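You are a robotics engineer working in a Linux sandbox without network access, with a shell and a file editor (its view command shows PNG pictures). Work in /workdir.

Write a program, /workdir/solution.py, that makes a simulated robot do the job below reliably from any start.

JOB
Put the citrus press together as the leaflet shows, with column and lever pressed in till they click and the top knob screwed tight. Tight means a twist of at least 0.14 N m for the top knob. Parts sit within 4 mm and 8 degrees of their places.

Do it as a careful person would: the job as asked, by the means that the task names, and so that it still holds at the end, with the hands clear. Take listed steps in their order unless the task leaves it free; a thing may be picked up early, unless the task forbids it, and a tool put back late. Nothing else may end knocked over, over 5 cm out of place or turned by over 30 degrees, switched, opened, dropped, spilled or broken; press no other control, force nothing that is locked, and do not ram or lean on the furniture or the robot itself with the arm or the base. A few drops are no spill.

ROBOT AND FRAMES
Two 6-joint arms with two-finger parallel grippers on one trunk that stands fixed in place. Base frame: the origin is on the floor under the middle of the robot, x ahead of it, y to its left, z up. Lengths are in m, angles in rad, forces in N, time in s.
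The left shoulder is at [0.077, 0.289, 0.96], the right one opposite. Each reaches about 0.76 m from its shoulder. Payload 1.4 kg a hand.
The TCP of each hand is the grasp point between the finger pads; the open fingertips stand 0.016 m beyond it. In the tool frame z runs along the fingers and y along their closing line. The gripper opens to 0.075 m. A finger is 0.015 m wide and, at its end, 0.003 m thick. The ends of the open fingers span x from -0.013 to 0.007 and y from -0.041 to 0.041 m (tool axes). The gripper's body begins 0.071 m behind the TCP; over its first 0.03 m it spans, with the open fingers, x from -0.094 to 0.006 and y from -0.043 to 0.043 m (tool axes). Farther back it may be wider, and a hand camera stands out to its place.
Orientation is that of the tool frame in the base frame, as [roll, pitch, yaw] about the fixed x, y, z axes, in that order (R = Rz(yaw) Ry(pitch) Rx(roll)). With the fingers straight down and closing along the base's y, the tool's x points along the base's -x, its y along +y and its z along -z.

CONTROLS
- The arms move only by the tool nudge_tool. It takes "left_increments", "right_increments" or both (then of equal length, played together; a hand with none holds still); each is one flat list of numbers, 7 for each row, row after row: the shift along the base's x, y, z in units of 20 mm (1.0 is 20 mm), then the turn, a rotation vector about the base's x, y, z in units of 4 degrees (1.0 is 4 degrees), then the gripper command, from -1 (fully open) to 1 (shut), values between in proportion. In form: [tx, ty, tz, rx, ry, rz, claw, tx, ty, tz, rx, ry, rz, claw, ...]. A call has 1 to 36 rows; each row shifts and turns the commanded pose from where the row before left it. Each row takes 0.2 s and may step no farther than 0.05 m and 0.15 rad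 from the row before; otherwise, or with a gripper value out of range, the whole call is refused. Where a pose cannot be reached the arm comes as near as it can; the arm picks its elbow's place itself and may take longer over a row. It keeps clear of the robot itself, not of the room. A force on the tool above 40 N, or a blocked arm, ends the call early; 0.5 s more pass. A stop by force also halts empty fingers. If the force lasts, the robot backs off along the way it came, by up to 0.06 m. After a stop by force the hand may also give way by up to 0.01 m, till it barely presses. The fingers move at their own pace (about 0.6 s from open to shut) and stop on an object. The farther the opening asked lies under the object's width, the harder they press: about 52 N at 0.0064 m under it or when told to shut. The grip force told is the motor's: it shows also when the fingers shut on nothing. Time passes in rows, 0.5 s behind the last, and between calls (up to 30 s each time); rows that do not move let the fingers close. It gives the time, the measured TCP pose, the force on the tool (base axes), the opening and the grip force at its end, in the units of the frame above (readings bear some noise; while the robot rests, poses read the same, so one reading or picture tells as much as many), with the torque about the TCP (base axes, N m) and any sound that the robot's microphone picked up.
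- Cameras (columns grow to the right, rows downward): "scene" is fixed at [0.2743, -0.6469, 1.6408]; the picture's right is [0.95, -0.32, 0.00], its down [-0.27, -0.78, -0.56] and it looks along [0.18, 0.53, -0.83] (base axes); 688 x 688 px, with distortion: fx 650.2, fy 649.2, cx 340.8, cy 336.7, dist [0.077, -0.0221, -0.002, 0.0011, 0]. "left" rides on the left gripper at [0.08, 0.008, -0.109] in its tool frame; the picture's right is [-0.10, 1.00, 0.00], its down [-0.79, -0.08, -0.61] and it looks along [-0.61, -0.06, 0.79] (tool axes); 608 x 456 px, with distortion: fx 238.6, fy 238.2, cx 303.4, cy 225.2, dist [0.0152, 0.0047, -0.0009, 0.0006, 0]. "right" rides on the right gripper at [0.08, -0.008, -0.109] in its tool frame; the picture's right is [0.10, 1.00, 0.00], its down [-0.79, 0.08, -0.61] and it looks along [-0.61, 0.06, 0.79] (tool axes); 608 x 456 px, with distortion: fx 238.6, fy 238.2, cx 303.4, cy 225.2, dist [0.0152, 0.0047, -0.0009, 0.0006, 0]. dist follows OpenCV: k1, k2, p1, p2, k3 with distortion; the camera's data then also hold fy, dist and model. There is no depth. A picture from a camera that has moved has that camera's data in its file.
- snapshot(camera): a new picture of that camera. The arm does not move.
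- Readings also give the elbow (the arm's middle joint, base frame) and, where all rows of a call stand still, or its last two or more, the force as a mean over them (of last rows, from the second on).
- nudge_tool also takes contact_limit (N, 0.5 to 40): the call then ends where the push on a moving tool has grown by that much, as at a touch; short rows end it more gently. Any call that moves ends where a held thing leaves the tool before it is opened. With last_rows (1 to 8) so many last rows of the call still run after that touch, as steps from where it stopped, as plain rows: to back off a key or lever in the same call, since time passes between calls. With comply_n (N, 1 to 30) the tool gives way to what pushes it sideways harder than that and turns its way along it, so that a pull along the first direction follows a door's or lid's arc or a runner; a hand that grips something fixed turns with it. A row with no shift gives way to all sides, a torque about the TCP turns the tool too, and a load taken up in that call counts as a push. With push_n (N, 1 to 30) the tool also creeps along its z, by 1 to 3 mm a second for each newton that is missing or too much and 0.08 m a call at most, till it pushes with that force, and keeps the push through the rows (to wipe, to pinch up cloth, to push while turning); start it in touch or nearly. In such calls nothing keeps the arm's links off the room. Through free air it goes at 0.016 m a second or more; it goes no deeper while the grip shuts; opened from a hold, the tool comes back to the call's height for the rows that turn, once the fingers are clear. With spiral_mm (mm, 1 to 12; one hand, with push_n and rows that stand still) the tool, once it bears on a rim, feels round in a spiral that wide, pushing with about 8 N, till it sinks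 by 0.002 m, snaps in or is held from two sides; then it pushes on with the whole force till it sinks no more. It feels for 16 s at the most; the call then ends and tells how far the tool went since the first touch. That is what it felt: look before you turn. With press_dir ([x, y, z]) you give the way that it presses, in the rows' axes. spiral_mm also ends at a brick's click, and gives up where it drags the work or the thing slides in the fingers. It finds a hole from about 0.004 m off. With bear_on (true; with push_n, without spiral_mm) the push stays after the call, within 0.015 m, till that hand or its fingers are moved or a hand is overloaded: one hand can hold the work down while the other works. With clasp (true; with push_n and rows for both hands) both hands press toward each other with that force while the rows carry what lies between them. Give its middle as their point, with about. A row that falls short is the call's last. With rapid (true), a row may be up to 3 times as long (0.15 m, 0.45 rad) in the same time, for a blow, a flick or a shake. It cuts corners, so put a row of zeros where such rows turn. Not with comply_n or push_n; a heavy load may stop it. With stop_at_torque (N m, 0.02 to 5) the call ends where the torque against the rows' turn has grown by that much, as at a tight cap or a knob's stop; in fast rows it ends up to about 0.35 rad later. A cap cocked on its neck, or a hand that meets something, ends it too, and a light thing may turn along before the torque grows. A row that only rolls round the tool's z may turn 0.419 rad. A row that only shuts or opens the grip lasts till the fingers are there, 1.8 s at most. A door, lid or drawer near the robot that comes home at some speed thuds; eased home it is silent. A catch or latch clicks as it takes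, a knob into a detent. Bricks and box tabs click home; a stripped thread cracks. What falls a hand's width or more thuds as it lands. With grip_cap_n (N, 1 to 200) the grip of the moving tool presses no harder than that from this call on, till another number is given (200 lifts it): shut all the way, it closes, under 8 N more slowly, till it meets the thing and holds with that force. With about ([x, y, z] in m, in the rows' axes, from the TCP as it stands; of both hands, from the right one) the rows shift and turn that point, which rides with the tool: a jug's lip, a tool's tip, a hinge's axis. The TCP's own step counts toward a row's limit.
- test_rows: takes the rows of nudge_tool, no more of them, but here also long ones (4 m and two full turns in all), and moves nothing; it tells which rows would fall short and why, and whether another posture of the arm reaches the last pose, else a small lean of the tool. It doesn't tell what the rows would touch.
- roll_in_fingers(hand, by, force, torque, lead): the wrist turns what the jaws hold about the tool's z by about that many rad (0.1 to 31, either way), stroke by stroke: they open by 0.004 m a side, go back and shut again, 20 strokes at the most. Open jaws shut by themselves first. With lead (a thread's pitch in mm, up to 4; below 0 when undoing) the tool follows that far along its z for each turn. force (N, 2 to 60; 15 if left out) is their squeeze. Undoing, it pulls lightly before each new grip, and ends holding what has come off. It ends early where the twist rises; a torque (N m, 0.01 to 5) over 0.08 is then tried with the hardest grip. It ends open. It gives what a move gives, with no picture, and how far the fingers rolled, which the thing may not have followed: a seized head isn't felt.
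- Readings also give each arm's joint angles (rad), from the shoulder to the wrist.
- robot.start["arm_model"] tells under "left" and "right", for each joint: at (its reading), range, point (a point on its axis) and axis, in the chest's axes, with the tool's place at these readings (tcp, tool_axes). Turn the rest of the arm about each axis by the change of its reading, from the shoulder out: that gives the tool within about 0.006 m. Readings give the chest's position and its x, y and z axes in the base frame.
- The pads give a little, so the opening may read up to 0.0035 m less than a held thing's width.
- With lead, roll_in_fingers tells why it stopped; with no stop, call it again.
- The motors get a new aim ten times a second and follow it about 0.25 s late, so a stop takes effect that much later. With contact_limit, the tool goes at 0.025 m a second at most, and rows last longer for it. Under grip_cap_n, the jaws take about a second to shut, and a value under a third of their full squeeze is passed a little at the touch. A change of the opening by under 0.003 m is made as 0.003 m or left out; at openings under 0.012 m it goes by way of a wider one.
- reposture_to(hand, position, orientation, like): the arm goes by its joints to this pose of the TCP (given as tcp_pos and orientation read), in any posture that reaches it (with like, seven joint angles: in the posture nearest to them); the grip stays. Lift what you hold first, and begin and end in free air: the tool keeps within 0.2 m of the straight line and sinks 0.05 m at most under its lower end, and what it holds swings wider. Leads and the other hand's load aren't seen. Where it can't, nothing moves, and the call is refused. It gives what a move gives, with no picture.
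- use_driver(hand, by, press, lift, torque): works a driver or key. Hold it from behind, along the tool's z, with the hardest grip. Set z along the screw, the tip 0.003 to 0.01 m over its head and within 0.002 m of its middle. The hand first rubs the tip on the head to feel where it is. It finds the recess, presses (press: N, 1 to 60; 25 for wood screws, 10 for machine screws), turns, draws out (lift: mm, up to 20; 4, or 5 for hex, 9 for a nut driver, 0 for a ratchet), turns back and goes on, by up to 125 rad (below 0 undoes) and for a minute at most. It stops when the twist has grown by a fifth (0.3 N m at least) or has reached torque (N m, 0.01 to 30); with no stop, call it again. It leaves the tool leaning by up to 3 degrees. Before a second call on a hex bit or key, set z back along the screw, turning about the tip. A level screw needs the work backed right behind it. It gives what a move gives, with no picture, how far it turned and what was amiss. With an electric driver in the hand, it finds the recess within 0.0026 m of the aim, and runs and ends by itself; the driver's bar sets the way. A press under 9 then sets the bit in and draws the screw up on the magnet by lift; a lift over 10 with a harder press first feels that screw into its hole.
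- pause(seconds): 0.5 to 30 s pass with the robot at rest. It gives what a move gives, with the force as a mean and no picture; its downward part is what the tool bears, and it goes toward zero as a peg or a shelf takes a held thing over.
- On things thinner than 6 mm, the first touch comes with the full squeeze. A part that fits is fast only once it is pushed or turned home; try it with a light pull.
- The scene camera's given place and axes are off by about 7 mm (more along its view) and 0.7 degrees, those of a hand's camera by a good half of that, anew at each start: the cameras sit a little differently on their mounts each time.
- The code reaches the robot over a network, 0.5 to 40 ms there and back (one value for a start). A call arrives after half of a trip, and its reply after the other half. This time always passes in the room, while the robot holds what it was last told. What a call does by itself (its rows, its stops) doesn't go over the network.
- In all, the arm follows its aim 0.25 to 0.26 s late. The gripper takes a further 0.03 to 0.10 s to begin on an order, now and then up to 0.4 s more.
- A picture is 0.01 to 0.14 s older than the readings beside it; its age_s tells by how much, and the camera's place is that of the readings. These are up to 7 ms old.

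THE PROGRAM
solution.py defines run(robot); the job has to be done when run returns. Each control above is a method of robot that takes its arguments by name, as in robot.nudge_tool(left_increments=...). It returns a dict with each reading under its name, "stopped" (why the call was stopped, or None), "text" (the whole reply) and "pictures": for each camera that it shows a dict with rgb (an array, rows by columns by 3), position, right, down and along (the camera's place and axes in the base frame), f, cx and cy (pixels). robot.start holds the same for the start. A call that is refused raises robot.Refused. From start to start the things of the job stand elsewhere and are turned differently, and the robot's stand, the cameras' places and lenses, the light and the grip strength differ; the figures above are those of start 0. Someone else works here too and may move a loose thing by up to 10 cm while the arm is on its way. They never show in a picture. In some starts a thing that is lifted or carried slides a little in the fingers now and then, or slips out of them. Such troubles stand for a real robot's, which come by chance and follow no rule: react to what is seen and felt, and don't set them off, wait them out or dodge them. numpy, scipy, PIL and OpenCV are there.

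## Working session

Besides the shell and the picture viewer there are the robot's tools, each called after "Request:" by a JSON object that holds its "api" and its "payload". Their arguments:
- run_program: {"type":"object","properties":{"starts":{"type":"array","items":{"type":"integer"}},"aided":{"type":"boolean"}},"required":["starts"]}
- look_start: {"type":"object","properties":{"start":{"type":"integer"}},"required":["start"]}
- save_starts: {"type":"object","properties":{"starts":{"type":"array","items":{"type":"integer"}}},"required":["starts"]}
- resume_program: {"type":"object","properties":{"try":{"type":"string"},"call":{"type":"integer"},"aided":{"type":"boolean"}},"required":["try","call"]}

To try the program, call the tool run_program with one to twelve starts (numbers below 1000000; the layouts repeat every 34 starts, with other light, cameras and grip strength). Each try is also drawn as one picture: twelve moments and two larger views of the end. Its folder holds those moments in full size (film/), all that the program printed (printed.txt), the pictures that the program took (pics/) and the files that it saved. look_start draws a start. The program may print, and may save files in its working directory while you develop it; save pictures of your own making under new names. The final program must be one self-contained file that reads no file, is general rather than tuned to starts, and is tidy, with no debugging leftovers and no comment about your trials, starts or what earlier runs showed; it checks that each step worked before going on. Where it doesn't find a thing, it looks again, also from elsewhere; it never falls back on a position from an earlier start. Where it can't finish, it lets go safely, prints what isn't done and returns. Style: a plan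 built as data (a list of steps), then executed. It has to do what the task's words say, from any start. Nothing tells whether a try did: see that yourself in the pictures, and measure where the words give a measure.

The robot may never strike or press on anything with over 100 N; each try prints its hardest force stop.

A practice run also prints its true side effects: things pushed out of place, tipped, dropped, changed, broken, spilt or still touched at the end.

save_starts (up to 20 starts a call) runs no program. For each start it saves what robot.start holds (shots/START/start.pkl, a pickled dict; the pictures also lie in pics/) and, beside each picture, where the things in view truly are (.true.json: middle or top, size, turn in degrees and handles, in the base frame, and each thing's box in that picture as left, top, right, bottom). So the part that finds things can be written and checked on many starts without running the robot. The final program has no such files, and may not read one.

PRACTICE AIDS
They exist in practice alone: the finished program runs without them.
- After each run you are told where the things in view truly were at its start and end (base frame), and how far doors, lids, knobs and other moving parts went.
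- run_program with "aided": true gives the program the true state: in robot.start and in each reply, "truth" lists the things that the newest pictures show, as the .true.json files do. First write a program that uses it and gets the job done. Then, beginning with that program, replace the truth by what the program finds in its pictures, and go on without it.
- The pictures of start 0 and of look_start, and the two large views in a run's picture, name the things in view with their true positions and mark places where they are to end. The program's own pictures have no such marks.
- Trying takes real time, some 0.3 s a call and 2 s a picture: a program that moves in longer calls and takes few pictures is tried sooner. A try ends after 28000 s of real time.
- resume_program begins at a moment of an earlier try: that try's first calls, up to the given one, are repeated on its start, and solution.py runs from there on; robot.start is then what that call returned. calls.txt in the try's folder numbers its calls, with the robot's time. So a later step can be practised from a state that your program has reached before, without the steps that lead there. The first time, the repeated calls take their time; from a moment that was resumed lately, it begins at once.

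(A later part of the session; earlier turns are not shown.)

```bash
cd /workdir; ls; ls dev src; cat dev/build.py; cat dev/hook.py; wc -l src/*.py
```

```text
dev
pics
runs
shots
solution.py
src
start0
v
dev:
aid.py
boxcal.py
build.py
cadm.py
cfit.pkl
cfit.py
cfit2.pkl
cp
crops.py
drop.py
dropwhich
e1.py
e10.py
e2.py
e3.py
e4.py
e5.py
e6.py
e7.py
e8.py
e9.py
efit.py
fr.py
gfit.pkl
gfit.py
gkey
good_040.py
gr_2.pkl
gr_h1.pkl
gr_h2.pkl
gr_h3.pkl
gr_h4.pkl
gr_h5.pkl
gr_h6.pkl
hook.py
kin.py
leaf.pkl
leaf.py
lg
lib.py
mont.py
only.py
ov
replay.py
rs.py
sfit.py
show.py
sm
snagop
sr.py
src_ctx10
src_ctx11
src_ctx5
src_ctx9
stats.py
stud.pkl
sv.py
t1.py
t10.py
t11.py
t12.py
t13.py
t14.py
t15.py
t16.py
t17.py
t18.py
t19.py
t2.py
t20.py
t21.py
t22.py
t3.py
t30.py
t31.py
t32.py
t33.py
t34.py
t35.py
t36.py
t37.py
t38.py
t39.py
t4.py
t40.py
t41.py
t42.py
t43.py
t44.py
t45.py
t5.py
t6.py
t7.py
t8.py
t9.py
t9a.txt
t9b.txt
x0.py
x1.py

src:
a_geom.py
b_view.py
c_hand.py
d_arm.py
e_parts.py
f_belief.py
g_room.py
g_ways.py
h_rig.py
i_finder.py
j_hands.py
k_fitter.py
# usage: build.py [dev files...]  -> solution.py
import sys,glob,hashlib,os,subprocess
src=''.join(open(f).read() for f in sorted(glob.glob('/workdir/src/*.py')))
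if len(sys.argv)>1:
    key=open('/workdir/dev/gkey').read().strip(); f=f'/workdir/dev/gr_{key}.pkl'
    if not os.path.exists(f): subprocess.run(['python','-c','import sys;sys.path.insert(0,"/workdir/dev");from lib import *;cached()'])
    src+=f'\n_GRASPS={f!r}\n'+''.join(open('/workdir/dev/'+f+'.py').read() for f in sys.argv[1:])
else:
    import re
    src=re.sub(r'(?m)^ *(log|self\.trace)\(.*\n','',src).replace('    def trace(self, step, level):\n        pass\n\n','')
open('/workdir/solution.py','w').write(src); compile(src,'s','exec'); print(len(src.splitlines()),'lines')


# ======================= DEV HOOKS
import pickle, os, time, hashlib
np.set_printoptions(precision=1,suppress=True,linewidth=200)
_NAME={'press base':'base','ring arm':'ring arm','press head':'head','square spacer':'spacer','rubber buffer':'buffer','juice cup':'cup','juice funnel':'funnel','strainer cone':'strainer','top knob':'knob','return spring':'spring','square column':'column','press lever':'lever','press leaflet':'leaflet'}
_CEN={'base':(0,-55,22.5),'ring arm':(0,-51,13.5),'head':(7,-47.5,22.5),'column':(0,0,108),'lever':(0,0,71),'leaflet':(0,0,132.5)}
def _truepose(t):
    n=_NAME[t['name']]; c=np.array(_CEN.get(n,(0,0,t['size'][2]*500)))*MM; R=rot_z(t['yaw']*DEG)
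    if n=='column': R=R@rot_y(-np.pi/2)
    if n=='lever': R=R@rot_x(-np.pi/2)
    ctr=np.array(t['centre'])
    if n not in('column','lever') and abs(t['foot_top_z'][0]-0.74)<0.0006: ctr[2]=0.74+c[2]
    return shift(*ctr)@R@shift(*-c)
_LOG=open('log.txt','w'); _T0=time.time(); _RIG=[]; _TRUTH={}; _N=[0]
def log(*a): print('%6.1f'%(_RIG[0].reply['t'] if _RIG else 0),*a,file=_LOG,flush=True)
def tw(A,B): t=twist_between(A,B); return np.r_[t[:3]*1e3,t[3:]/DEG]
try:
    for _n,_g in pickle.load(open(_GRASPS,'rb')).items(): PARTS[_n].__dict__['grasps']=_g
except Exception as e: print('no grasp cache',e)
class _Robot:
    def __init__(s,r): s.r=r; s.start=r.start; s.Refused=r.Refused; s.keep(r.start)
    def keep(s,r):
        for t in r.get('truth') or []:
            if t['name'] in _NAME: _TRUTH[_NAME[t['name']]]=t
    def __getattr__(s,k):
        def f(**a):
            r=getattr(s.r,k)(**a); s.keep(r); _N[0]+=1
            odd={k:v for k,v in r.items() if v and not any(x in k for x in('tcp_pos','orientation','wrist_force','moment','opening','grasp_force','joint','elbow','chest','mean force','pictures','truth')) and k not in('t','text','stops so far') and not k.startswith('stopped in')}
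            if odd and k!='snapshot': log('  REPLY',_N[0],odd)
            return r
        return f
_vi=View.__init__
def _v(s,c,p): _vi(s,c,p); s.rgb=np.asarray(p['rgb'],np.uint8)
View.__init__=_v
import resource
_init=Rig.__init__
def _i(s,robot): _init(s,_Robot(robot)); _RIG[:]=[s]
Rig.__init__=_i
_study=Rig.study; os.makedirs('o',exist_ok=True)
def _s(s,view,first=(),**k):
    if k: return _study(s,view,first,**k)
    import copy
    pickle.dump((view.camera,view.rgb.astype(np.uint8),view.focal,view.middle,view.lens,view.told,s.belief.__dict__|{'arms':{h:a.__dict__ for h,a in s.belief.arms.items()}},{h:s.opening(h) for h in HANDS},dict(_TRUTH)),open(f'o/{_N[0]:04d}_{view.camera}.pkl','wb'))
    F=_study(s,view,first); view.pose=s.belief.pose(view.camera+' camera')
    im=cv2.resize(view.rgb[...,::-1].astype(np.uint8),None,fx=2,fy=2,interpolation=cv2.INTER_CUBIC)
    for n,f in F.items():
        if len(f.trace) and n in s.belief.local:
            for p in view.project(carry(s.belief.pose(n),f.trace.points)): cv2.circle(im,tuple(np.round(((p+0.5)*2-0.5)*4).astype(int)),2,(0,255,0) if f.good else (0,0,255),-1,cv2.LINE_AA,2)
    cv2.imwrite(f'o/{_N[0]:04d}_{view.camera}.jpg',im[:560] if view.camera!='scene' else im,[1,88])
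    log(' look',_N[0],view.camera,' '.join(f"{n[:3]}{'' if f.good else '!'}:{f.support:.2f}/{f.surprise:.1f}" for n,f in F.items() if f.seen))
    return F
Rig.study=_s
def truth(*names):
    r=_RIG[0]; r.robot.snapshot(camera='scene')
    for n in names: t=_TRUTH[n]; log('  TRUTH',n,t['centre'],t['yaw'],t['tilt'],t['foot_top_z'],{k:v for k,v in t.items() if k not in('name','centre','yaw','tilt','foot_top_z','size')})

def checkpoint(tag,**more):
    r=_RIG[0]; r.note(r.robot.pause(seconds=0.5))
    d={k:v for k,v in r.__dict__.items() if k not in('robot','reply','belief')}
    b=r.belief.__dict__|{'arms':{h:a.__dict__ for h,a in r.belief.arms.items()}}
    pickle.dump((d,b,_N[0],dict(_TRUTH),more),open(f'cp_{_N[0]}.pkl','wb')); log('CHECKPOINT',tag,_N[0])
def restore(robot,path):
    d,b,_N[0],t,more=pickle.load(open(path,'rb')); _TRUTH.update(t)
    r=Rig.__new__(Rig); r.__dict__.update(d); r.robot=_Robot(robot); r.belief=B=Belief(); arms=b.pop('arms'); B.__dict__.update(b)
    for h in HANDS: B.arms[h].__dict__.update(arms[h])
    r.__dict__.setdefault('adrift',{h:False for h in HANDS}); r.__dict__.setdefault('clicks',0); r.note(robot.start); r.__dict__.setdefault('wanted',{h:r.joints(h) for h in HANDS}); _RIG[:]=[r]; return r,more
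def wrench(rig,h):
    r=rig.reply; return np.r_[r[h+'_wrist_force'],r[h+'_moment']]
def _tr(s,step,level):
    h=s.hands.held.hand if s.hands.held else None; o=s.off_seat(step)
    log('  z',round(level*1e3),'off',np.r_[o[:3]*1e3,o[3:]/DEG],'F',wrench(s.rig,h)[:3] if h else '','push %.0f'%(9.81*(s.belief.arms[h].mass-s.belief.arms[h].load)) if h else '')
    if _TRUTH and abs(level-step.entry+0.001)<1e-6:
        s.rig.robot.snapshot(camera='scene'); t=_TRUTH[step.part]; B=_truepose(_TRUTH['base']); c=carry(s.belief.pose(step.part),np.array(_CEN.get(step.part,(0,0,0)))*MM)
        bel=carry(inv(s.belief.pose('base')),c); tru=carry(inv(B),np.array(t['centre'])); log('  TRUE-BEL',B[:3,:3]@(tru-bel)*1e3,'yaw',t['yaw']-_TRUTH['base']['yaw'],'tilt',t['tilt'])
Fitter.trace=_tr
def _wrap(cls,name,fmt):
    f=getattr(cls,name)
    def g(s,*a,**k):
        t=time.process_time(); n=_N[0]; r=f(s,*a,**k); m=fmt(s,r,*a)
        if m is not None: log(name,m,'cpu %.1f calls %d'%(time.process_time()-t,_N[0]-n))
        return r
    setattr(cls,name,g)
def _azt(T):
    out=np.cross(T[:3,1],UP); return round(np.arctan2(out[1],out[0])/DEG),round(np.arctan2(T[:3,2]@unit(out),-T[2,2])/DEG)
_wrap(Ways,'best',lambda s,r,*a:r and f'{s.part.name} {r.hand} skew {r.skew/DEG:.0f} cost {r.cost:.1f} final {r.final} w {r.width*1e3:.0f} at {r.grasp[:3,3]*1e3} pick {_azt(s.lies@r.variant@r.grasp)} place {_azt(r.goal@r.grasp)} {r.goal[:2,3]*1e3}')
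_wrap(Hands,'take',lambda s,r,name,leg,*a:f'{name} opening {s.rig.opening(leg.hand)*1e3:.1f} inhand {tw(leg.grasp,inv(s.belief.local[name]@leg.variant))} F {wrench(s.rig,leg.hand)[:3]} dz {tw(s.rig.reading(leg.hand),s.rig.aim[leg.hand])[2]:.1f}')
_wrap(Rig,'settle',lambda s,r,h,goal,*a:f'{r} {tw(goal,s.tool(h))} bias {s.bias[h]*1e3}')
_wrap(Hands,"watch",lambda s,r,h,target,*w:f'{r} {(s.belief.pose(h+" camera")[:3,3]-target)*1e3}')
_MOV=open('moves.txt','w'); _play=Rig.play
def _p(s,hand,aims,**o):
    n=_N[0]; r=_play(s,hand,aims,**o); q=backward(hand,aims[-1])
    with np.printoptions(precision=3): a=str(s.joints(hand))
    print(n+1,_N[0],hand[0],len(aims),a,'dq',(q-s.joints(hand))*1e3,'F',wrench(s,hand),'op %.1f'%(s.opening(hand)*1e3),(r or '')[:60],file=_MOV,flush=True); return r
Rig.play=_p
_wrap(Finder,'admit',lambda s,r,name,T:f'{name} {carry(T,PARTS[name].mesh.centre)*1e3} up {T[2,:3]}')
_wrap(Finder,'find_among',lambda s,r,name,*a:f'{name} {r}')
_wrap(Finder,'search',lambda s,r,*a:'done' if a or not hasattr(s,'_once') and not setattr(s,'_once',1) else None)
_wrap(Ways,'by_table',lambda s,r,*a:r and f'{s.part.name} {r.hand} cost {r.cost:.1f}')
_co=Fitter.carry_out
def _c(s,action,step):
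    n=_N[0]; fit=action is Fitter.fit
    if fit: log('=====',step.part)
    _co(s,action,step)
    if fit: log('DONE',step.part,'off',s.off_seat(step)*[1e3,1e3,1e3,57,57,57])
    if _N[0]>n: checkpoint(action.__name__+' '+step.part,area=s.area,done=PLAN.index((action,step))+1,eyes=s.finder.eyes,clicks_before=s.clicks_before)
Fitter.carry_out=_c
def run(robot):
    done=0
    if robot.start['t']>1:
        f=open('/workdir/dev/cp').read().split(); rig,more=restore(robot,f'/workdir/runs/{f[0]}/cp_{f[1]}.pkl'); fitter=Fitter(rig)
        fitter.area,done,fitter.finder.eyes,fitter.clicks_before=more['area'],more['done'],more['eyes'],more['clicks_before']
        fitter.finder.met=set(PARTS)
        if len(f)>2:
            import glob
            b=pickle.load(open(glob.glob(f'/workdir/runs/{f[0]}/o/{int(f[2]):04d}_*.pkl')[0],'rb'))[6]; arms=b.pop('arms'); B=rig.belief; B.__dict__.update(b)
            for h in HANDS: B.arms[h].__dict__.update(arms[h])
            rig.note(robot.start); _N[0]=int(f[2])
            for h in HANDS: rig.asked[h]=rig.opening(h); rig.anchor(h)
    else: fitter=Fitter(Rig(robot))
    left=PLAN[done:]
    stop=open('/workdir/dev/stop').read().strip() if os.path.exists('/workdir/dev/stop') else ''
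    if stop: left=left[:[i for i,(a,st) in enumerate(left) if a is Fitter.fit and st.part==stop][0]+1]
    try:
        while left: fitter.carry_out(*left[0]); left.pop(0)
    except Snag as snag: print(f"Stopped: {snag}. Not mounted: {', '.join(step.part for a,step in left)}."); log('STOPPED',snag)
    except Exception:
        import traceback; log(traceback.format_exc()); raise
    fitter.stand_back(); log('END cpu',round(time.process_time()),'wall',round(time.time()-_T0),'calls',_N[0],'MB',resource.getrusage(0).ru_maxrss//1024)
_ws=widest_sweep
def widest_sweep(*a):
    t=time.process_time(); r=_ws(*a); log('sweep',r and (r.hand,_azt(r.grasp),r.grasp[:3,3]*1e3,round(r.first/DEG),round(r.last/DEG)),'cpu %.1f'%(time.process_time()-t)); return r

_find=Finder.find
def _fd(s,names,views,**k):
    if set(names)&s.met:
        pickle.dump(([(v.camera,v.rgb,v.focal,v.middle,v.lens,v.told,v.posture) for v in views],s.belief.__dict__|{'arms':{h:a.__dict__ for h,a in s.belief.arms.items()}},{h:s.rig.opening(h) for h in HANDS},names),open(f'find_{_N[0]}.pkl','wb'))
    return _find(s,names,views,**k)
Finder.find=_fd
   218 src/a_geom.py
   295 src/b_view.py
    23 src/c_hand.py
   143 src/d_arm.py
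   185 src/e_parts.py
   179 src/f_belief.py
   126 src/g_room.py
   315 src/g_ways.py
   277 src/h_rig.py
   284 src/i_finder.py
   204 src/j_hands.py
   424 src/k_fitter.py
  2673 total
```

```bash
cd /workdir; cat src/e_parts.py src/g_room.py
```

```text
# ---------------------------------------------------------------- the parts (in mm; z up as mounted, y from cup to column)

class Pinch:
    """Two opposite faces to take a part by: the closing line's turn about z, their middle, distance and extent."""

    def __init__(self, width, heights, across=0.0, at=(0, 0), turn=0.0, cost=0.0):
        self.width, self.heights, self.across, self.cost = width * MM, heights, across, cost
        self.frame = shift(at[0] * MM, at[1] * MM) @ rot_z(turn * DEG - np.pi / 2)

    def grasps(self, part):
        """Tool poses in the part's frame, and for each a cost that grows as the hold gets weaker."""
        low, high = self.heights
        patch = np.array([(x, z) for x in np.linspace(-self.across, self.across, 1 + int(self.across))
                          for z in np.linspace(low, high, 1 + int((high - low) / 1.5))])
        spots = np.array([(x, z) for x in np.arange(-self.across - 14, self.across + 14.1, 2)
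                          for z in np.arange(low - 10, high + 14.1, max(2, (high - low) / 20))])
        weight_at = carry(inv(self.frame), part.balance)[[0, 2]] / MM
        pulls = [(0, 0)] + [(k * np.cos(a), k * np.sin(a)) for a in np.arange(8) * np.pi / 4 for k in (0.02, 0.12)]
        tools, costs = [], []
        for azimuth, tilt in itertools.product((0, np.pi), np.arange(-180, 180, 5) * DEG):
            axes = aimed(azimuth, tilt)
            x, z = np.moveaxis((patch - spots[:, None]) @ axes[::2, ::2], 2, 0)
            touch = (z < 14) & (z > -11) & (x < 5.3) & (x > next(finger_outline(z)) + 2)
            count = touch.sum(1) + 1e-9
            middle = touch @ patch / count[:, None]
            scatter = np.einsum("sp,pi,pj->sij", touch, patch, patch) / count[:, None, None] - middle[:, None] * middle[..., None]
            narrow, wide = np.maximum(np.linalg.eigvalsh(scatter).T, 1e-6)
            cost = (2 + 0.15 * part.mass * np.linalg.norm(middle - weight_at, axis=1)) / np.sqrt(narrow + wide) + self.cost
            fit = np.flatnonzero((narrow + wide > 2.5) & (cost < 3))
            cost += 0.7 * (self.across > 0) * ramp(-np.sqrt(narrow), -3, -0.8)
            poses = np.tile(pose(axes=axes), (len(fit), 1, 1))
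            poses[:, ::2, 3] = spots[fit] * MM
            poses = self.frame @ poses
            free = np.ones(len(fit), bool)
            for extra, margin in ((0.012, 0.002), (0.005, 0.0002)):
                balls, _ = gripper_balls(round(self.width + extra, 4), True)
                free[free] = part.solid.distance(placed(poses[free], balls)).min(1, initial=1) > margin
            if free.any():
                best = np.unique((cost[fit][free, None] + spots[fit][free] @ np.transpose(pulls)).argmin(0))
                tools.append(poses[free][best])
                costs.append(cost[fit][free][best])
        return np.vstack(tools), np.concatenate(costs)


UPRIGHT, LYING = np.eye(4), rot_y(-np.pi / 2)


class Part:
    def __init__(self, name, lofts, seat=None, pinches=(), turns=1, mass=0.05, balance=None, rest=UPRIGHT,
                 drawn=None, tint=GREY, steel=None, crisp=0.72, phases=1, headings=(0, 360), reversible=False, halfway=None, **looks):
        self.name, self.lofts, self.pinches, self.turns, self.mass = name, lofts, pinches, turns, mass
        self.mesh, self.tint, self.steel = Mesh(*(drawn or lofts), **looks), tint, steel
        self.crisp, self.phases = crisp, [rot_z(k * 2 * np.pi / phases) for k in range(phases)]
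        self.headings = np.array(headings) * DEG
        self.seat = seat and shift(*np.array(seat) * MM)
        self.balance = self.mesh.centre if balance is None else np.array(balance) * MM
        ways_up = [UPRIGHT, shift(z=2 * self.mesh.centre[2]) @ rot_x(np.pi)][:1 + reversible]
        self.alike = np.array([way @ rot_z(k * 2 * np.pi / turns) for way in ways_up for k in range(turns)])
        self.rest, self.halfway = self.grounded(rest), halfway and self.grounded(rot_x(halfway * DEG))

    def grounded(self, T):
        return shift(z=-carry(T, self.mesh.points)[:, 2].min()) @ T

    @cached_property
    def falls(self):
        """All the poses in which the part can come to rest, its usual one first."""
        downs, heights, poses = self.wrapping[:, :3], -self.wrapping @ np.r_[self.balance, 1], [self.rest]
        for down, height in sorted(zip(downs, heights), key=lambda face: face[1]):
            if (height < heights[downs @ down > np.cos(35 * DEG)].min() + 1e-4 and height < 0.035
                    and all((self.alike[:, :3, :3] @ down @ -T[2, :3]).max() < np.cos(25 * DEG) for T in poses)):
                poses.append(self.grounded(pose(axes=Rotation.align_vectors([-UP], [down])[0].as_matrix())))
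        return poses

    def stages(self, lies):
        """Poses to lay the part in if one grasp can't turn it all the way; a round one only when it is overturned."""
        if self.halfway is not None and lies[2, 2] < self.halfway[2, 2] - 0.4:
            return [self.halfway]
        return self.falls[1:] if self.turns <= 4 else []

    def lies_flat(self, T):
        """Whether the pose is that of the usual rest on the table."""
        return np.allclose(T[2], self.rest[2] + (0, 0, 0, TABLE_TOP), atol=1e-4)

    @cached_property
    def solid(self):
        return Solid(self.lofts, cell=max(1.0, self.mesh.radius / 0.08 if self.mesh.radius > 0.11 else 0))

    def layer(self, distance):
        """Points about 8 mm apart, that far off the part's surface."""
        shell = np.argwhere(abs(self.solid.grid - distance) < 0.7 * self.solid.cell) * self.solid.cell + self.solid.low
        return shell[np.unique(np.round(shell / 0.008), axis=0, return_index=True)[1]]

    @cached_property
    def hull(self):
        return self.layer(0.0)

    @cached_property
    def halo(self):
        """Points around the part, but for those in a round part's hollow."""
        points = self.layer(0.008 if self.mesh.radius < 0.2 else 0.014)
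        return points[(points @ self.wrapping[:, :3].T + self.wrapping[:, 3]).max(1) > 0.004] if self.turns > 4 else points

    @cached_property
    def wrapping(self):
        """The planes of the convex hull."""
        return ConvexHull(np.vstack([ring for rings in self.lofts for ring in rings]) * MM).equations

    def tints(self, points):
        return np.where(self.steel(*(points / MM).T), GREY, self.tint) if self.steel else np.full(len(points), self.tint)

    @cached_property
    def grasps(self):
        tools, costs = zip(*(pinch.grasps(self) for pinch in self.pinches))
        widths = np.repeat([pinch.width for pinch in self.pinches], [len(c) for c in costs])
        needed = (np.vstack(tools)[:, 2, 2] < 0.05) | (len(self.alike) == self.turns)
        return np.vstack(tools)[needed], np.concatenate(costs)[needed], widths[needed]


def base_lofts():
    plate = [ring * np.c_[1 - 0.00136 * (ring[:, 1] + 55), np.ones((len(ring), 2))]
             for ring in bevelled(59.9, 95, 30.4, 0, 17.9, 2.8, y=-55, facets=6, foot=6.4)]
    return [capped(plate), sleeve(20.3, 10.5, 0.8, 17.91, 45, 2.2, foot=0),
            lathe([(30.2, 17.91), (33, 17.91), (33, 22), (30.2, 22), (30.2, 17.91)], y=-80)]


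def ring_lofts():
    return [sleeve(19, 10.5, 3, 0, 27, 3), lathe([(34.2, 0), (40.9, 0), (40.9, 19.7), (34.2, 19.7), (34.2, 0)], y=-80),
            capped(bevelled(7.8, 14, 1, 0.1, 20.7, 1, y=-29, foot=0))]


def head_lofts():
    dome = [(0, 0), (35, 0), (35, 11), (28.2, 22.5), (23.2, 32.8), (13.9, 39), (0, 41)]
    hub = [(0, 11.9), (10.7, 11.9), (10.7, 33.9), (5.7, 33.9), (5.7, 13), (0, 13)]
    return [sleeve(20, 10.5, 3, 0, 45, 3.2, half_y=22), capped(bevelled(7.9, 17.6, 2, 14.7, 35.4, 2, y=-32.6)),
            lathe(dome, y=-80), lathe(hub, x=38, facets=24), capped(bevelled(15.5, 10.9, 1, 0.2, 11.9, 1, x=33.5))]


def column_lofts():
    sections = ((8, 0), (10, 3), (10, 112), (9.78, 114), (9.78, 180), (10, 182), (10, 201), (8.1, 204))
    return [capped([oblong(half, half, 0, z, facets=1) for half, z in sections]),
            lathe([(0, 204.01), (3.7, 204.01), (3.7, 216), (0, 216)], facets=16)]


def funnel_lofts(ledge):
    return [lathe([(13.8, 0), (14.4, 0), (14.4, 7.9), (32.6, 15.7), (39.4, 27), (39.4, 42), (38.4, 42), (38.4, ledge),
                   (31.9, ledge), (31.9, 16.7), (13.8, 8.3), (13.8, 0)])]


def leaflet_lofts(depth):
    return [capped([oblong(210, depth / 2, 0, 0, y=depth / 2 - 96.5, facets=1), oblong(210, 0.5, 0, 265, y=40, facets=1)])]


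PARTS = {part.name: part for part in [
    Part("base", base_lofts(), (0, 0, 0), [Pinch(40.6, (24, 42), 17, turn=turn) for turn in (0, 90)], mass=0, tint=ORANGE),
    Part("column", column_lofts(), (0, 0, 18), [Pinch(20, (70, 135), 9), Pinch(20, (20, 190), 9, cost=0.5)],
         turns=4, mass=0.23, rest=LYING, grain=4, fold=0.9),
    Part("cup", [lathe([(0, 0), (27.9, 0), (27.8, 52), (27, 52), (27, 1.6), (0, 1.6)])], (0, -80, 18),
         [Pinch(56, (16, 51))], turns=24, mass=0.12, halfway=90),
    Part("spacer", [sleeve(15, 10.5, 2, 0, 40, 2)], (0, 0, 45), [Pinch(30, (2, 38), 12.5)], turns=4, mass=0.12,
         tint=BLACK, reversible=True),
    Part("ring arm", ring_lofts(), (0, 0, 85),
         [Pinch(38, (3, 24), 16)] + [Pinch(7, (2, 19), at=(37.5 * np.sin(a * DEG), -80 - 37.5 * np.cos(a * DEG)),
                                           turn=a + 90, cost=1.1) for a in (-120, -90, -45, 0, 45, 90, 120)],
         mass=0.25, balance=(0, -40, 11), tint=ORANGE),
    Part("funnel", funnel_lofts(31.3), (0, -80, 78), [Pinch(2, (32, 42), at=(38.9, 0))], turns=24, drawn=funnel_lofts(29.3),
         halfway=75),
    Part("strainer", [lathe([(0, 0), (35.5, 0), (35.5, 2.5), (25, 2.5), (24.6, 13), (21.5, 25), (11.7, 36), (0, 42)])],
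         (0, -80, 108), [Pinch(49, (4, 17))], turns=24, halfway=45),
    Part("spring", [lathe([(15.5, 0), (18, 0), (18, 48), (15.5, 48), (15.5, 0)])], (0, 0, 112), [Pinch(36, (2, 46))], turns=24,
         drawn=[wire(16.65, 0.85, *coil) for coil in ((6.5, 2.2, 47.2), (1, 1.21, 1.21), (1, 46.79, 46.79))],
         crisp=0.5, phases=5, reversible=True),
    Part("head", head_lofts(), (0, 0, 160),
         [Pinch(40, (3, 42), 19), Pinch(44, (3, 42), 17, turn=90), Pinch(16, (16, 33), 14, at=(0, -35))],
         mass=0.35, balance=(4, -40, 20), crisp=0.6, tint=ORANGE, steel=lambda x, y, z: (y < -50) | ((x > 24) & (z > 12))),
    Part("buffer", [sleeve(17.1, 10.5, 3.4, 0, 16, 3)], (0, 0, 205), [Pinch(34, (2.5, 13.5), 13.5)], turns=4, tint=RED,
         reversible=True),
    Part("knob", [lathe([(4.3, 0), (11.9, 0), (11.9, 8.5), (18.3, 8.5), (18.3, 20.4), (15.5, 24), (0, 24), (0, 14), (4.3, 14),
                         (4.3, 0)])], (0, 0, 222), [Pinch(36, (9, 21))], turns=24, tint=BLACK, crisp=0.6, halfway=90),
    Part("lever", [lathe([(0, 0), (4.6, 0), (4.6, 69.7), (9.1, 69.7), (10.9, 74.3), (10.9, 136), (7.4, 142), (0, 142)], facets=24)],
         (38, 0, 173), [Pinch(21.8, (75, 120)), Pinch(9.6, (40, 68), cost=0.3)], turns=36, mass=0.1, rest=LYING,
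         tint=BLACK, steel=lambda x, y, z: z < 70),
    Part("leaflet", leaflet_lofts(193), drawn=leaflet_lofts(1), tint=PAPER, headings=(-126, -54), grain=3),
]}


# ---------------------------------------------------------------- free space

SLAB = np.array([(-0.13, -0.45, 0.838), (0.154, 0.45, 0.896)])
MAST = np.array([(-0.09, -0.04, 0.89), (0.0, 0.04, 1.9)])
WORK_SPACE = np.array([(-0.4, -0.9, TABLE_TOP), (0.95, 0.9, 2.0)])
TALLEST_PART, NEAR_HALF = 0.06, 0.55
NEXT_TABLE = np.array([(0.1, 0.5, 0.0), (1.5, 1.5, 1.02)])
TRUNK = Mesh(*(capped([oblong(*(box[1] - box[0])[:2] / 2 / MM + 6, 0, z / MM, *box.mean(0)[:2] / MM, facets=1)
                       for z in np.linspace(*box[:, 2], 5)]) for box in (SLAB, MAST)))


def box_distance(box, points):
    return np.linalg.norm(np.maximum(np.maximum(box[0] - points, points - box[1]), 0), axis=-1)


def arm_balls(belief, hand, opening, loaded=True):
    """Coarse balls over a whole arm, and what it holds."""
    arm = belief.arms[hand]
    centres, radii = link_balls(hand, arm.q + arm.bent(arm.q))
    wide = opening / 2
    own = [(-0.003, s * wide, 0.002, 0.017) for s in (-1, 1)] + [(-0.018, s * (wide + 0.004), -0.028, 0.028) for s in (-1, 1)]
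    own += [(x, y, -0.072, 0.037) for x in (-0.02, -0.068) for y in (-0.028, 0.028)]
    own += [(0.089, 0, -0.121, 0.022), (0.055, 0, -0.124, 0.014), (0.025, 0, -0.124, 0.014)]
    centres, radii = [centres, carry(belief.pose(hand), np.array(own)[:, :3])], [radii, np.array(own)[:, 3]]
    for name in belief.parts(hand) if loaded else ():
        points = PARTS[name].hull[::6]
        centres.append(carry(belief.pose(name), points))
        radii.append(np.full(len(points), 0.012))
    return np.vstack(centres), np.concatenate(radii)


class Room:
    """Everything that one arm has to keep clear of."""

    def __init__(self, belief, hand, ignore=(), other_arm=None, coming=()):
        self.arm, self.other_arm = belief.arms[hand], other_arm
        self.things = [(PARTS[name], belief.pose(name)) for name in belief.parts()
                       if name not in ignore and belief.carrier[name] not in HANDS] + list(coming)
        self.load = [carry(belief.local[name], PARTS[name].hull) for name in belief.parts(hand) if name not in ignore]
        self.space = WORK_SPACE.copy()
        if len(belief.parts()) < len(PARTS):
            self.space[0, 2] += TALLEST_PART
        if "leaflet" not in belief.local:
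            self.space[1, 0] = NEAR_HALF

    def to_things(self, points, radii=0.0, horizon=0.05):
        radii = np.broadcast_to(radii, points.shape[:-1])
        out = np.full(radii.shape, horizon)
        for part, T in self.things:
            centre = carry(T, part.mesh.centre)
            near = abs(points[..., 1] - centre[1]) < part.mesh.radius + horizon + radii
            near[near] = abs(points[near] - centre).max(-1) < part.mesh.radius + horizon + radii[near]
            distance = part.solid.distance(carry(inv(T), points[near]))
            out[near] = np.minimum(out[near], np.where(distance < 0, -0.002, distance) - radii[near])
        return out.min(-1)

    def to_walls(self, points, radii):
        inside = np.minimum(points - self.space[0], self.space[1] - points).min(-1)
        return (np.minimum(inside, box_distance(NEXT_TABLE, points)) - radii).min(-1)

    def to_robot(self, points, radii):
        out = (np.minimum(box_distance(SLAB, points), box_distance(MAST, points)) - radii).min(-1)
        return out if self.other_arm is None else np.minimum(out, self.to_balls(points, radii, *self.other_arm) - 0.02)

    @staticmethod
    def to_balls(points, radii, centres, sizes):
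        squares = ((points ** 2).sum(-1)[..., None] + (centres ** 2).sum(-1)[..., None, :]
                   - 2 * points @ np.swapaxes(centres, -1, -2))
        return ((np.sqrt(np.maximum(squares, 0)) - sizes).min(-1) - radii).min(-1)

    def clearance(self, q, opening, fine=False):
        """The least distance of the arm, and its load, from anything, for joint angles of any batch shape."""
        hand, tool = self.arm.hand, self.arm.tool(q)
        links, sizes = link_balls(hand, q + self.arm.bent(q))
        rough, slack = gripper_balls(round(opening, 3), False)
        points, radii = gripper_balls(round(opening, 3), fine)
        points = np.vstack([points, *self.load])
        radii = np.r_[radii, np.zeros(len(points) - len(radii)), sizes[3:] + 0.006]
        points = np.concatenate([placed(tool, points), links[..., 3:, :]], -2)
        outline = np.concatenate([placed(tool, np.vstack([rough, *(load[::3] for load in self.load)])), links[..., 3:, :]], -2)
        widths = np.r_[slack, np.zeros(outline.shape[-2] - len(slack) - len(sizes[3:])), sizes[3:]]
        as_read = placed(forward(hand, q), rough[:-23])
        foot = np.broadcast_to(SHOULDER[hand] - 0.035 * UP, links[..., :1, :].shape)
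        return np.min([self.to_things(points, radii), self.to_walls(points, radii), self.to_robot(outline, widths),
                       box_distance(SLAB, as_read).min(-1) - 0.008,
                       self.to_balls(placed(tool, rough), slack, np.concatenate([foot, links[..., :6, :]], -2), 0.047)], 0)

    def route(self, start, goal, opening, chance, margin=0.022):
        """Joint postures from start to goal whose straight joins are free; None if there is no way."""
        ends = np.array([start, goal])
        at_ends = np.minimum(self.clearance(ends, opening), margin) - 0.004
        tips = self.arm.tool(ends)[:, :3, 3]
        weights = np.array([0.5, 0.5, 0.35, 0.25, 0.22, 0.12])

        def free(a, b):
            q = np.linspace(a, b, 2 + int(abs(b - a) @ weights / 0.015))
            tip = self.arm.tool(q)[:, :3, 3]
            wanted = np.minimum(margin, (at_ends + 0.25 * np.linalg.norm(tip[:, None] - tips, axis=2)).min(1))
            return bool((self.clearance(q, opening) > wanted).all())

        def shortened(path):
            short = [0]
            while short[-1] < len(path) - 1:
                short.append(next(k for k in range(len(path) - 1, short[-1], -1)
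                                  if k == short[-1] + 1 or free(path[short[-1]], path[k])))
            return [path[k] for k in short]

        if free(start, goal):
            return [start, goal]
        trees = [[[start]], [[goal]]]
        for attempt in range(700):
            grown, other = trees[attempt % 2], trees[1 - attempt % 2]
            width = min(0.15 + attempt / 250, 1.0)
            lifted = start + chance.uniform() * (goal - start) - np.array([0, 0.8, 0.3, 0, 0, 0]) * width * chance.uniform()
            aim = np.clip(lifted + width * chance.normal(size=6), JOINT_LOW + 0.06, JOINT_HIGH - 0.06)
            stem = min(grown, key=lambda path: abs(aim - path[-1]) @ weights)
            aim = stem[-1] + (aim - stem[-1]) * min(1, chance.choice((0.06, 0.15, 0.4)) / (abs(aim - stem[-1]) @ weights))
            if free(stem[-1], aim):
                grown.append(stem + [aim])
                for twig in sorted(other, key=lambda path: abs(aim - path[-1]) @ weights + 0.03 * len(path))[:2]:
                    if free(aim, twig[-1]):
                        path = grown[-1] + twig[::-1]
                        return shortened(path[::-1] if attempt % 2 else path)
        return None
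```

```bash
cd /workdir; cat src/g_ways.py
```

```text
# ---------------------------------------------------------------- choosing grasps

PICK_RISE, PICK_GAP, DROP_GAP = 0.05, 0.014, 0.010
SHOVE, SHUT, FAR = 0.06, 0.001, 0.635
SKEWS = np.array([-48, -36, -24, -12, 12, 24, 36, 48]) * DEG


def jaw_gap(width, extra):
    return min(FULL_OPEN, width + extra)


def nearer_first(spot):
    return sorted(HANDS, key=lambda hand: np.linalg.norm(SHOULDER[hand] - spot))


def raised(T, height):
    return shift(z=height) @ T


def askew(tools, angles):
    """Tool poses turned about the upright through the middle of their pads."""
    turn, out = turning(2, angles), tools.copy()
    pads = 0.008 * tools[..., :3, 2]
    out[..., :3, :3] = turn @ tools[..., :3, :3]
    out[..., :3, 3] += pads - (turn @ pads[..., None])[..., 0]
    return out


def tightness(clearance, daring):
    return np.where(clearance > 0.002 - 0.003 * daring, 2 * np.maximum(1 - clearance / 0.014, 0) ** 2, np.inf)


def table_cost(grasps, widths, poses, extra, daring):
    """For each grasp and each pose of a part: the cost of coming close to the table. Fingers may point no higher than level."""
    levels, back = np.unique(np.round(poses[:, 2], 5), axis=0, return_inverse=True)
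    lowest = np.zeros((len(grasps), len(levels)))
    for row, (grasp, width) in enumerate(zip(grasps, widths)):
        points, radii = gripper_balls(round(jaw_gap(width, extra), 3), True)
        lowest[row] = ((levels[:, :3] @ carry(grasp, points).T - radii).min(1) + levels[:, 3]) * (levels @ grasp[:, 2] < 0.1)
    return tightness(lowest - TABLE_TOP, daring)[:, back.ravel()]


class Access:
    """What it costs one hand to go straight down to a part with each of some grasps, for each of some poses of the part.
    With skews, the hand comes turned by each of them as well, and the part is to swing into line as the fingers close.
    The more daring, the less room is asked for, at the joints' stops and round the hand."""

    def __init__(self, room, grasps, widths, poses, rise, extra, daring, spare=0.06, skews=(0.0,)):
        self.room, self.grasps, self.widths, self.extra, self.daring = room, grasps, widths, extra, daring
        self.poses, self.skews = np.tile(poses, (len(skews), 1, 1)), np.repeat(skews, len(poses))
        self.heights = np.linspace(0, rise, 3 + int(rise / 0.04))
        self.cost = np.full((len(grasps), len(self.poses)), np.inf)
        self.stage = np.zeros(self.cost.shape, np.int8)
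        self.low = table_cost(grasps, widths, self.poses, extra, daring)
        able = np.isfinite(self.low)
        for rows, columns in (part.T for part in np.array_split(np.argwhere(able), 1 + able.sum() // 10000)):
            q = self.postures(rows, columns, self.heights[[0, len(self.heights) // 2, -1]])
            room_left = leeway(q).min(1)
            awkward = 3 * np.maximum(0.35 - room_left, 0) + 0.1 * np.nan_to_num(q[:, 0, 4:] ** 2).sum(1)
            awkward += self.low[rows, columns] + 2 * abs(self.skews[columns]) + 0.7 * (self.skews[columns] != 0)
            self.cost[rows, columns] = np.where(room_left > spare - 0.05 * daring, awkward, np.inf)

    def best_column(self, row):
        return np.where(self.stage[row] == 2, self.cost[row], np.inf).argmin()

    def postures(self, rows, columns, heights):
        tools = askew(self.poses[columns] @ self.grasps[rows], self.skews[columns])
        return self.room.arm.joints(tools[:, None] + heights[:, None, None] * np.outer(np.eye(4)[2], np.eye(4)[3]))

    def firm_up(self, rows, columns):
        """Take these entries one stage further: a rough look at the lowest pose first, then a close one along the way."""
        stages = np.where(np.isfinite(self.cost[rows, columns]), self.stage[rows, columns], 2)
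        stages[(stages == 1) & (np.cumsum(stages == 1) > 40)] = 2
        for width, fine in itertools.product(np.unique(self.widths[rows]), (0, 1)):
            chosen = (self.widths[rows] == width) & (stages == fine)
            at = rows[chosen], columns[chosen]
            if chosen.any():
                q = self.postures(*at, self.heights if fine else self.heights[:1])
                price = tightness(self.room.clearance(q, jaw_gap(width, self.extra), bool(fine)).min(1), self.daring)
                self.cost[at] += np.maximum(price - self.low[at], 0) if fine else np.where(np.isinf(price), np.inf, 0)
                self.stage[at] += 1


def cheapest_grasps(price, accesses, count=1):
    """The grasps with the least total cost over the accesses, fully checked, as rows and their totals."""
    for impatience in np.linspace(0, 2, 100) ** 2:
        costs = [access.cost + impatience * (access.stage < 2) for access in accesses]
        total = price + sum(cost.min(1) for cost in costs)
        rows = np.argsort(total)[:400]
        rows = rows[np.isfinite(total[rows])]
        columns = [cost[rows].argmin(1) for cost in costs]
        checked = np.all([access.stage[rows, at] == 2 for access, at in zip(accesses, columns)], 0)
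        if checked[:count].all():
            break
        for access, at in zip(accesses, columns):
            access.firm_up(rows, at)
    return rows[checked][:count], total[rows[checked][:count]]


@dataclass
class Leg:
    """One carry. The grasp is the tool's pose in the part's frame turned by `variant`, and so is the goal."""
    hand: str
    grasp: np.ndarray
    width: float
    variant: np.ndarray
    goal: np.ndarray
    cost: float
    final: bool
    skew: float = 0.0


class Ways:
    """The ways to get one part to its seat: at once, or by way of a free spot on the table. What is `coming` will stand in
    the way by the time the part goes onto its seat."""

    def __init__(self, belief, name, seat, rise, area, held=None, shunned=(), coming=(), daring=0):
        self.belief, self.part, self.seat, self.area, self.coming = belief, PARTS[name], seat, area, coming
        self.rise, self.held, self.lies, self.daring = rise, held, belief.pose(name), daring
        self.grasps, price, self.widths = self.part.grasps
        self.price = price + sum(0.5 * (self.widths == leg.width) * (abs(self.grasps - leg.grasp).max((1, 2)) < 0.3)
                                 for leg in shunned)
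        self.in_hand = held and inv(belief.local[name] @ held.variant)

    def room(self, hand, later=False):
        return Room(self.belief, hand, [self.part.name], coming=self.coming if later else ())

    def picks(self, later=False):
        return [Access(self.room(hand, later), self.grasps, self.widths, self.lies @ self.part.alike, PICK_RISE, PICK_GAP,
                       self.daring - later) for hand in HANDS]

    def skewed_picks(self):
        if self.part.turns > 4 and abs(self.lies[2, 2]) > 0.9:
            return []
        return [Access(Room(self.belief, hand), self.grasps, self.widths, self.lies @ self.part.alike, PICK_RISE, FULL_OPEN,
                       self.daring, 0.02, SKEWS) for hand in HANDS]

    @cached_property
    def sources(self):
        return [] if self.held else self.picks()

    @cached_property
    def sinks(self):
        return [Access(self.room(hand, True), self.grasps, self.widths, self.seat @ self.part.alike, self.rise, DROP_GAP,
                       self.daring) for hand in HANDS]

    def least_cost(self, accesses):
        return min((cost for access in accesses for cost in cheapest_grasps(self.price, [access])[1]), default=np.inf)

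    def gets_cut_off(self):
        """Whether the part will be out of reach, or nearly, once that which is coming stands there."""
        later = self.least_cost(self.picks(True))
        return later > 2.5 and min(self.least_cost(self.sources) + 0.7, 9) < later

    def best(self, direct=True):
        """The cheapest first leg; the more roundabout ways are thought of only while there is no good one."""
        options = [lambda: direct and self.direct(), lambda: self.by_table(self.sources, self.part.rest)]
        if not self.held:
            options.append(lambda: self.by_table(self.skewed_picks(), self.part.rest))
        options += [lambda rest=rest: self.by_table(self.sources, rest) for rest in self.part.stages(self.lies)]
        legs = []
        for rank, option in enumerate(options):
            if min((leg.cost for leg in legs), default=np.inf) > 3 + rank:
                legs += filter(None, [option()])
        return min(legs, key=lambda leg: leg.cost, default=None)

    def leg(self, source, row, goal, cost, final):
        if self.held:
            return Leg(self.held.hand, self.in_hand, self.held.width, self.held.variant, goal, cost, final)
        column = source.best_column(row)
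        return Leg(source.room.arm.hand, self.grasps[row], self.widths[row], self.part.alike[column % len(self.part.alike)],
                   goal, cost, final, source.skews[column])

    def held_access(self, poses, rise, spare):
        return Access(self.room(self.held.hand), self.in_hand[None], np.array([self.held.width]), poses, rise, DROP_GAP,
                      self.daring, spare)

    def direct(self):
        if self.held:
            sink = self.held_access(self.seat @ self.part.alike, self.rise, 0.02)
            options = [(None, sink, cheapest_grasps(np.zeros(1), [sink]))]
        else:
            options = [(*ends, cheapest_grasps(self.price, ends)) for ends in zip(self.sources, self.sinks)]
        legs = [self.leg(source, row, sink.poses[sink.best_column(row)], cost, True)
                for source, sink, found in options for row, cost in zip(*found)]
        return min(legs, key=lambda leg: leg.cost, default=None)

    def spots(self, rest, count=260):
        """Poses in which the part can rest clear of all else, each in several like variants, and a cost for each."""
        chance, room = np.random.default_rng(2), self.room("left", True)
        low, high = self.area.min(0), self.area.max(0)
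        outline = carry(rest, self.part.hull[::3])
        middle = shift(*-carry(rest, self.part.balance)[:2])
        spots, costs = [], []
        for _ in range(12 * count):
            spot = shift(*chance.uniform(low, high), TABLE_TOP) @ rot_z(chance.uniform(-np.pi, np.pi)) @ middle
            points = carry(spot, outline)
            if all(cv2.pointPolygonTest(self.area, tuple(p), False) > 0 for p in points[::5, :2]):
                free = room.to_things(points)
                if free > 0.02:
                    spots.append(spot @ rest)
                    costs.append(25 * (0.05 - free))
            if len(spots) == count:
                break
        variants = self.part.alike[::max(1, self.part.turns // 12)]
        return np.reshape(spots, (-1, 1, 4, 4)) @ variants, np.array(costs)

    def by_table(self, sources, rest):
        spots, crowding = self.spots(rest)
        if not len(spots):
            return None
        poses = spots.reshape(-1, 4, 4)

        def onward(end, later, rise, extra):
            low = table_cost(self.grasps, self.widths, spots[0], extra, self.daring).min(1)
            rows, price = cheapest_grasps(self.price + low, [end], 120)
            room = self.room(end.room.arm.hand, later)
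            return end, rows, price - low[rows], Access(room, self.grasps[rows], self.widths[rows], poses, rise, extra, self.daring)

        firsts = ([(None, [0], np.zeros(1), self.held_access(poses, 0.04, 0.06))] if self.held else
                  [onward(source, False, 0.04, DROP_GAP) for source in sources])
        seconds = [onward(sink, True, PICK_RISE, PICK_GAP) for sink in self.sinks]
        sides = [[option for option in side if len(option[1])] for side in (firsts, seconds)]
        if not all(sides):
            return None
        for impatience in np.linspace(0, 2, 80) ** 2:
            tables = [np.vstack([price[:, None] + access.cost + impatience * (2 - access.stage) / 2 for _, _, price, access in side])
                      for side in sides]
            tables = [table.reshape(len(table), len(spots), -1) for table in tables]
            total = crowding + sum(table.min((0, 2)) for table in tables)
            ranked = np.argsort(total)[:60]
            ranked = ranked[np.isfinite(total[ranked])]
            if not len(ranked):
                return None
            sure, chosen = True, []
            for side, table in zip(sides, tables):
                lines, variant = np.divmod(table[:, ranked].transpose(1, 0, 2).reshape(len(ranked), -1).argmin(1), spots.shape[1])
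                columns = ranked * spots.shape[1] + variant
                for end, rows, _, access in side:
                    mine = (lines >= 0) & (lines < len(rows))
                    if mine[0]:
                        sure &= access.stage[lines[0], columns[0]] == 2
                        chosen.append((end, rows[lines[0]], poses[columns[0]]))
                    access.firm_up(lines[mine], columns[mine])
                    lines = lines - len(rows)
            if sure:
                return self.leg(*chosen[0], total[ranked[0]] + 1, False)
        return None


def best_shove(belief, name, area, chance):
    """How to push a part to where it lies freer and farther inside the area: the hand, and the tool's first and last pose."""
    lies, others = belief.pose(name), Room(belief, "left", [name])
    points, middle, options = carry(lies, PARTS[name].hull), carry(lies, PARTS[name].balance), []
    outward = (middle - SHOULDER[nearer_first(middle)[0]]) * (1, 1, 0)
    for way in turning(2, np.arange(12) * np.pi / 6)[:, 0]:
        now, halfway, then = (others.to_things(points + way * run) for run in (0, SHOVE / 2, SHOVE))
        inward = np.diff([cv2.pointPolygonTest(area, tuple((middle + way * run)[:2]), True) for run in (0, SHOVE)])[0]
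        if min(halfway, then) >= min(now, 0.005) and (np.linalg.norm(outward) < FAR or way @ unit(outward) < -0.3):
            options.append((then + 0.5 * inward + chance.uniform(0, 0.008), way))
    turn, tilt, roll, back, high = np.array(list(itertools.product(
        np.arange(-60, 61, 20) * DEG, np.array([0, 15, 30, 40, 50, 55, 60, 65]) * DEG, np.arange(-90, 91, 45) * DEG,
        (0.003, 0.008, 0.014, 0.022), (0.3, 0.5, 0.7)))).T
    for (_, way), hand in itertools.product(sorted(options, key=lambda option: -option[0])[:5], nearer_first(middle)):
        section = points[abs(np.cross(way, points - middle)[:, 2]) < 0.009]
        tips = middle + way * (((section - middle) @ way).min() - back)[:, None]
        tips[:, 2] = TABLE_TOP + high * min(section[:, 2].max() - TABLE_TOP, 0.03)
        tools = np.tile(np.eye(4), (len(tips), 1, 1))
        tools[:, :3, :3] = aimed(np.arctan2(*(middle - SHOULDER[hand])[1::-1]) + turn, tilt) @ turning(2, roll)
        tools[:, :3, 3] = tips - 0.016 * tools[:, :3, 2]
        stations = [shift(*move) @ tools for move in (PICK_RISE * UP, 0.02 * UP, 0.006 * UP, way * SHOVE / 2, way * SHOVE)]
        q = belief.arms[hand].joints(np.stack(stations, 1))
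        able = np.flatnonzero(leeway(q).min(1) > 0.06)
        clear = np.minimum(Room(belief, hand).clearance(q[able, :3], SHUT, True).min(1),
                           Room(belief, hand, [name]).clearance(q[able, 3:], SHUT, True).min(1))
        cost = tightness(clear, 0.5) + 1.5 * high[able] + 20 * back[able] + 3 * np.maximum(0.25 - leeway(q[able]).min(1), 0)
        cost += chance.uniform(0, 0.3, len(cost))
        if np.isfinite(cost).any():
            return hand, tools[able[cost.argmin()]], stations[-1][able[cost.argmin()]]
    return None


@dataclass
class Sweep:
    """A grasp of an upright round part, and the headings between which the hand can swing it."""
    hand: str
    grasp: np.ndarray
    width: float
    first: float
    last: float

    def tool(self, place, angle):
        return pose(place) @ rot_z(angle) @ self.grasp


def widest_sweep(belief, name, seat):
    """The best way to turn a part clockwise, stroke by stroke, till it is down on its seat; None if there is none."""
    pace, options = 7.5 * DEG, []
    headings = np.array([pose(seat[:3, 3]) @ rot_z(k * pace) for k in range(48)])
    for hand in HANDS:
        room = Room(belief, hand, [name])
        for grasp, price, width in zip(*PARTS[name].grasps):
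            q = room.arm.joints(headings @ grasp)
            able = (leeway(q) > 0.13) & (abs(q[:, 4]) < 1.15) & (grasp[2, 2] < -0.1)
            tips = carry(grasp, gripper_balls(round(width, 3), True)[0])[:, 2].min()
            if price < 1.8 and tips > 0.003 and able.sum() > 2:
                able[able] = room.clearance(q[able], jaw_gap(width, PICK_GAP)) > 0.004
                runs = ndimage.label(np.r_[able, able])[0]
                run = np.flatnonzero(runs == np.bincount(runs[runs > 0], minlength=2).argmax())[:40]
                if able.sum() > 2 and len(run) > 2:
                    merit = np.log(len(run)) - 0.5 * price + 100 * min(tips, 0.006)
                    options.append((merit, Sweep(hand, grasp, width, run[-1] * pace, run[0] * pace)))
    return max(options, key=lambda option: option[0], default=(0, None))[1]
```

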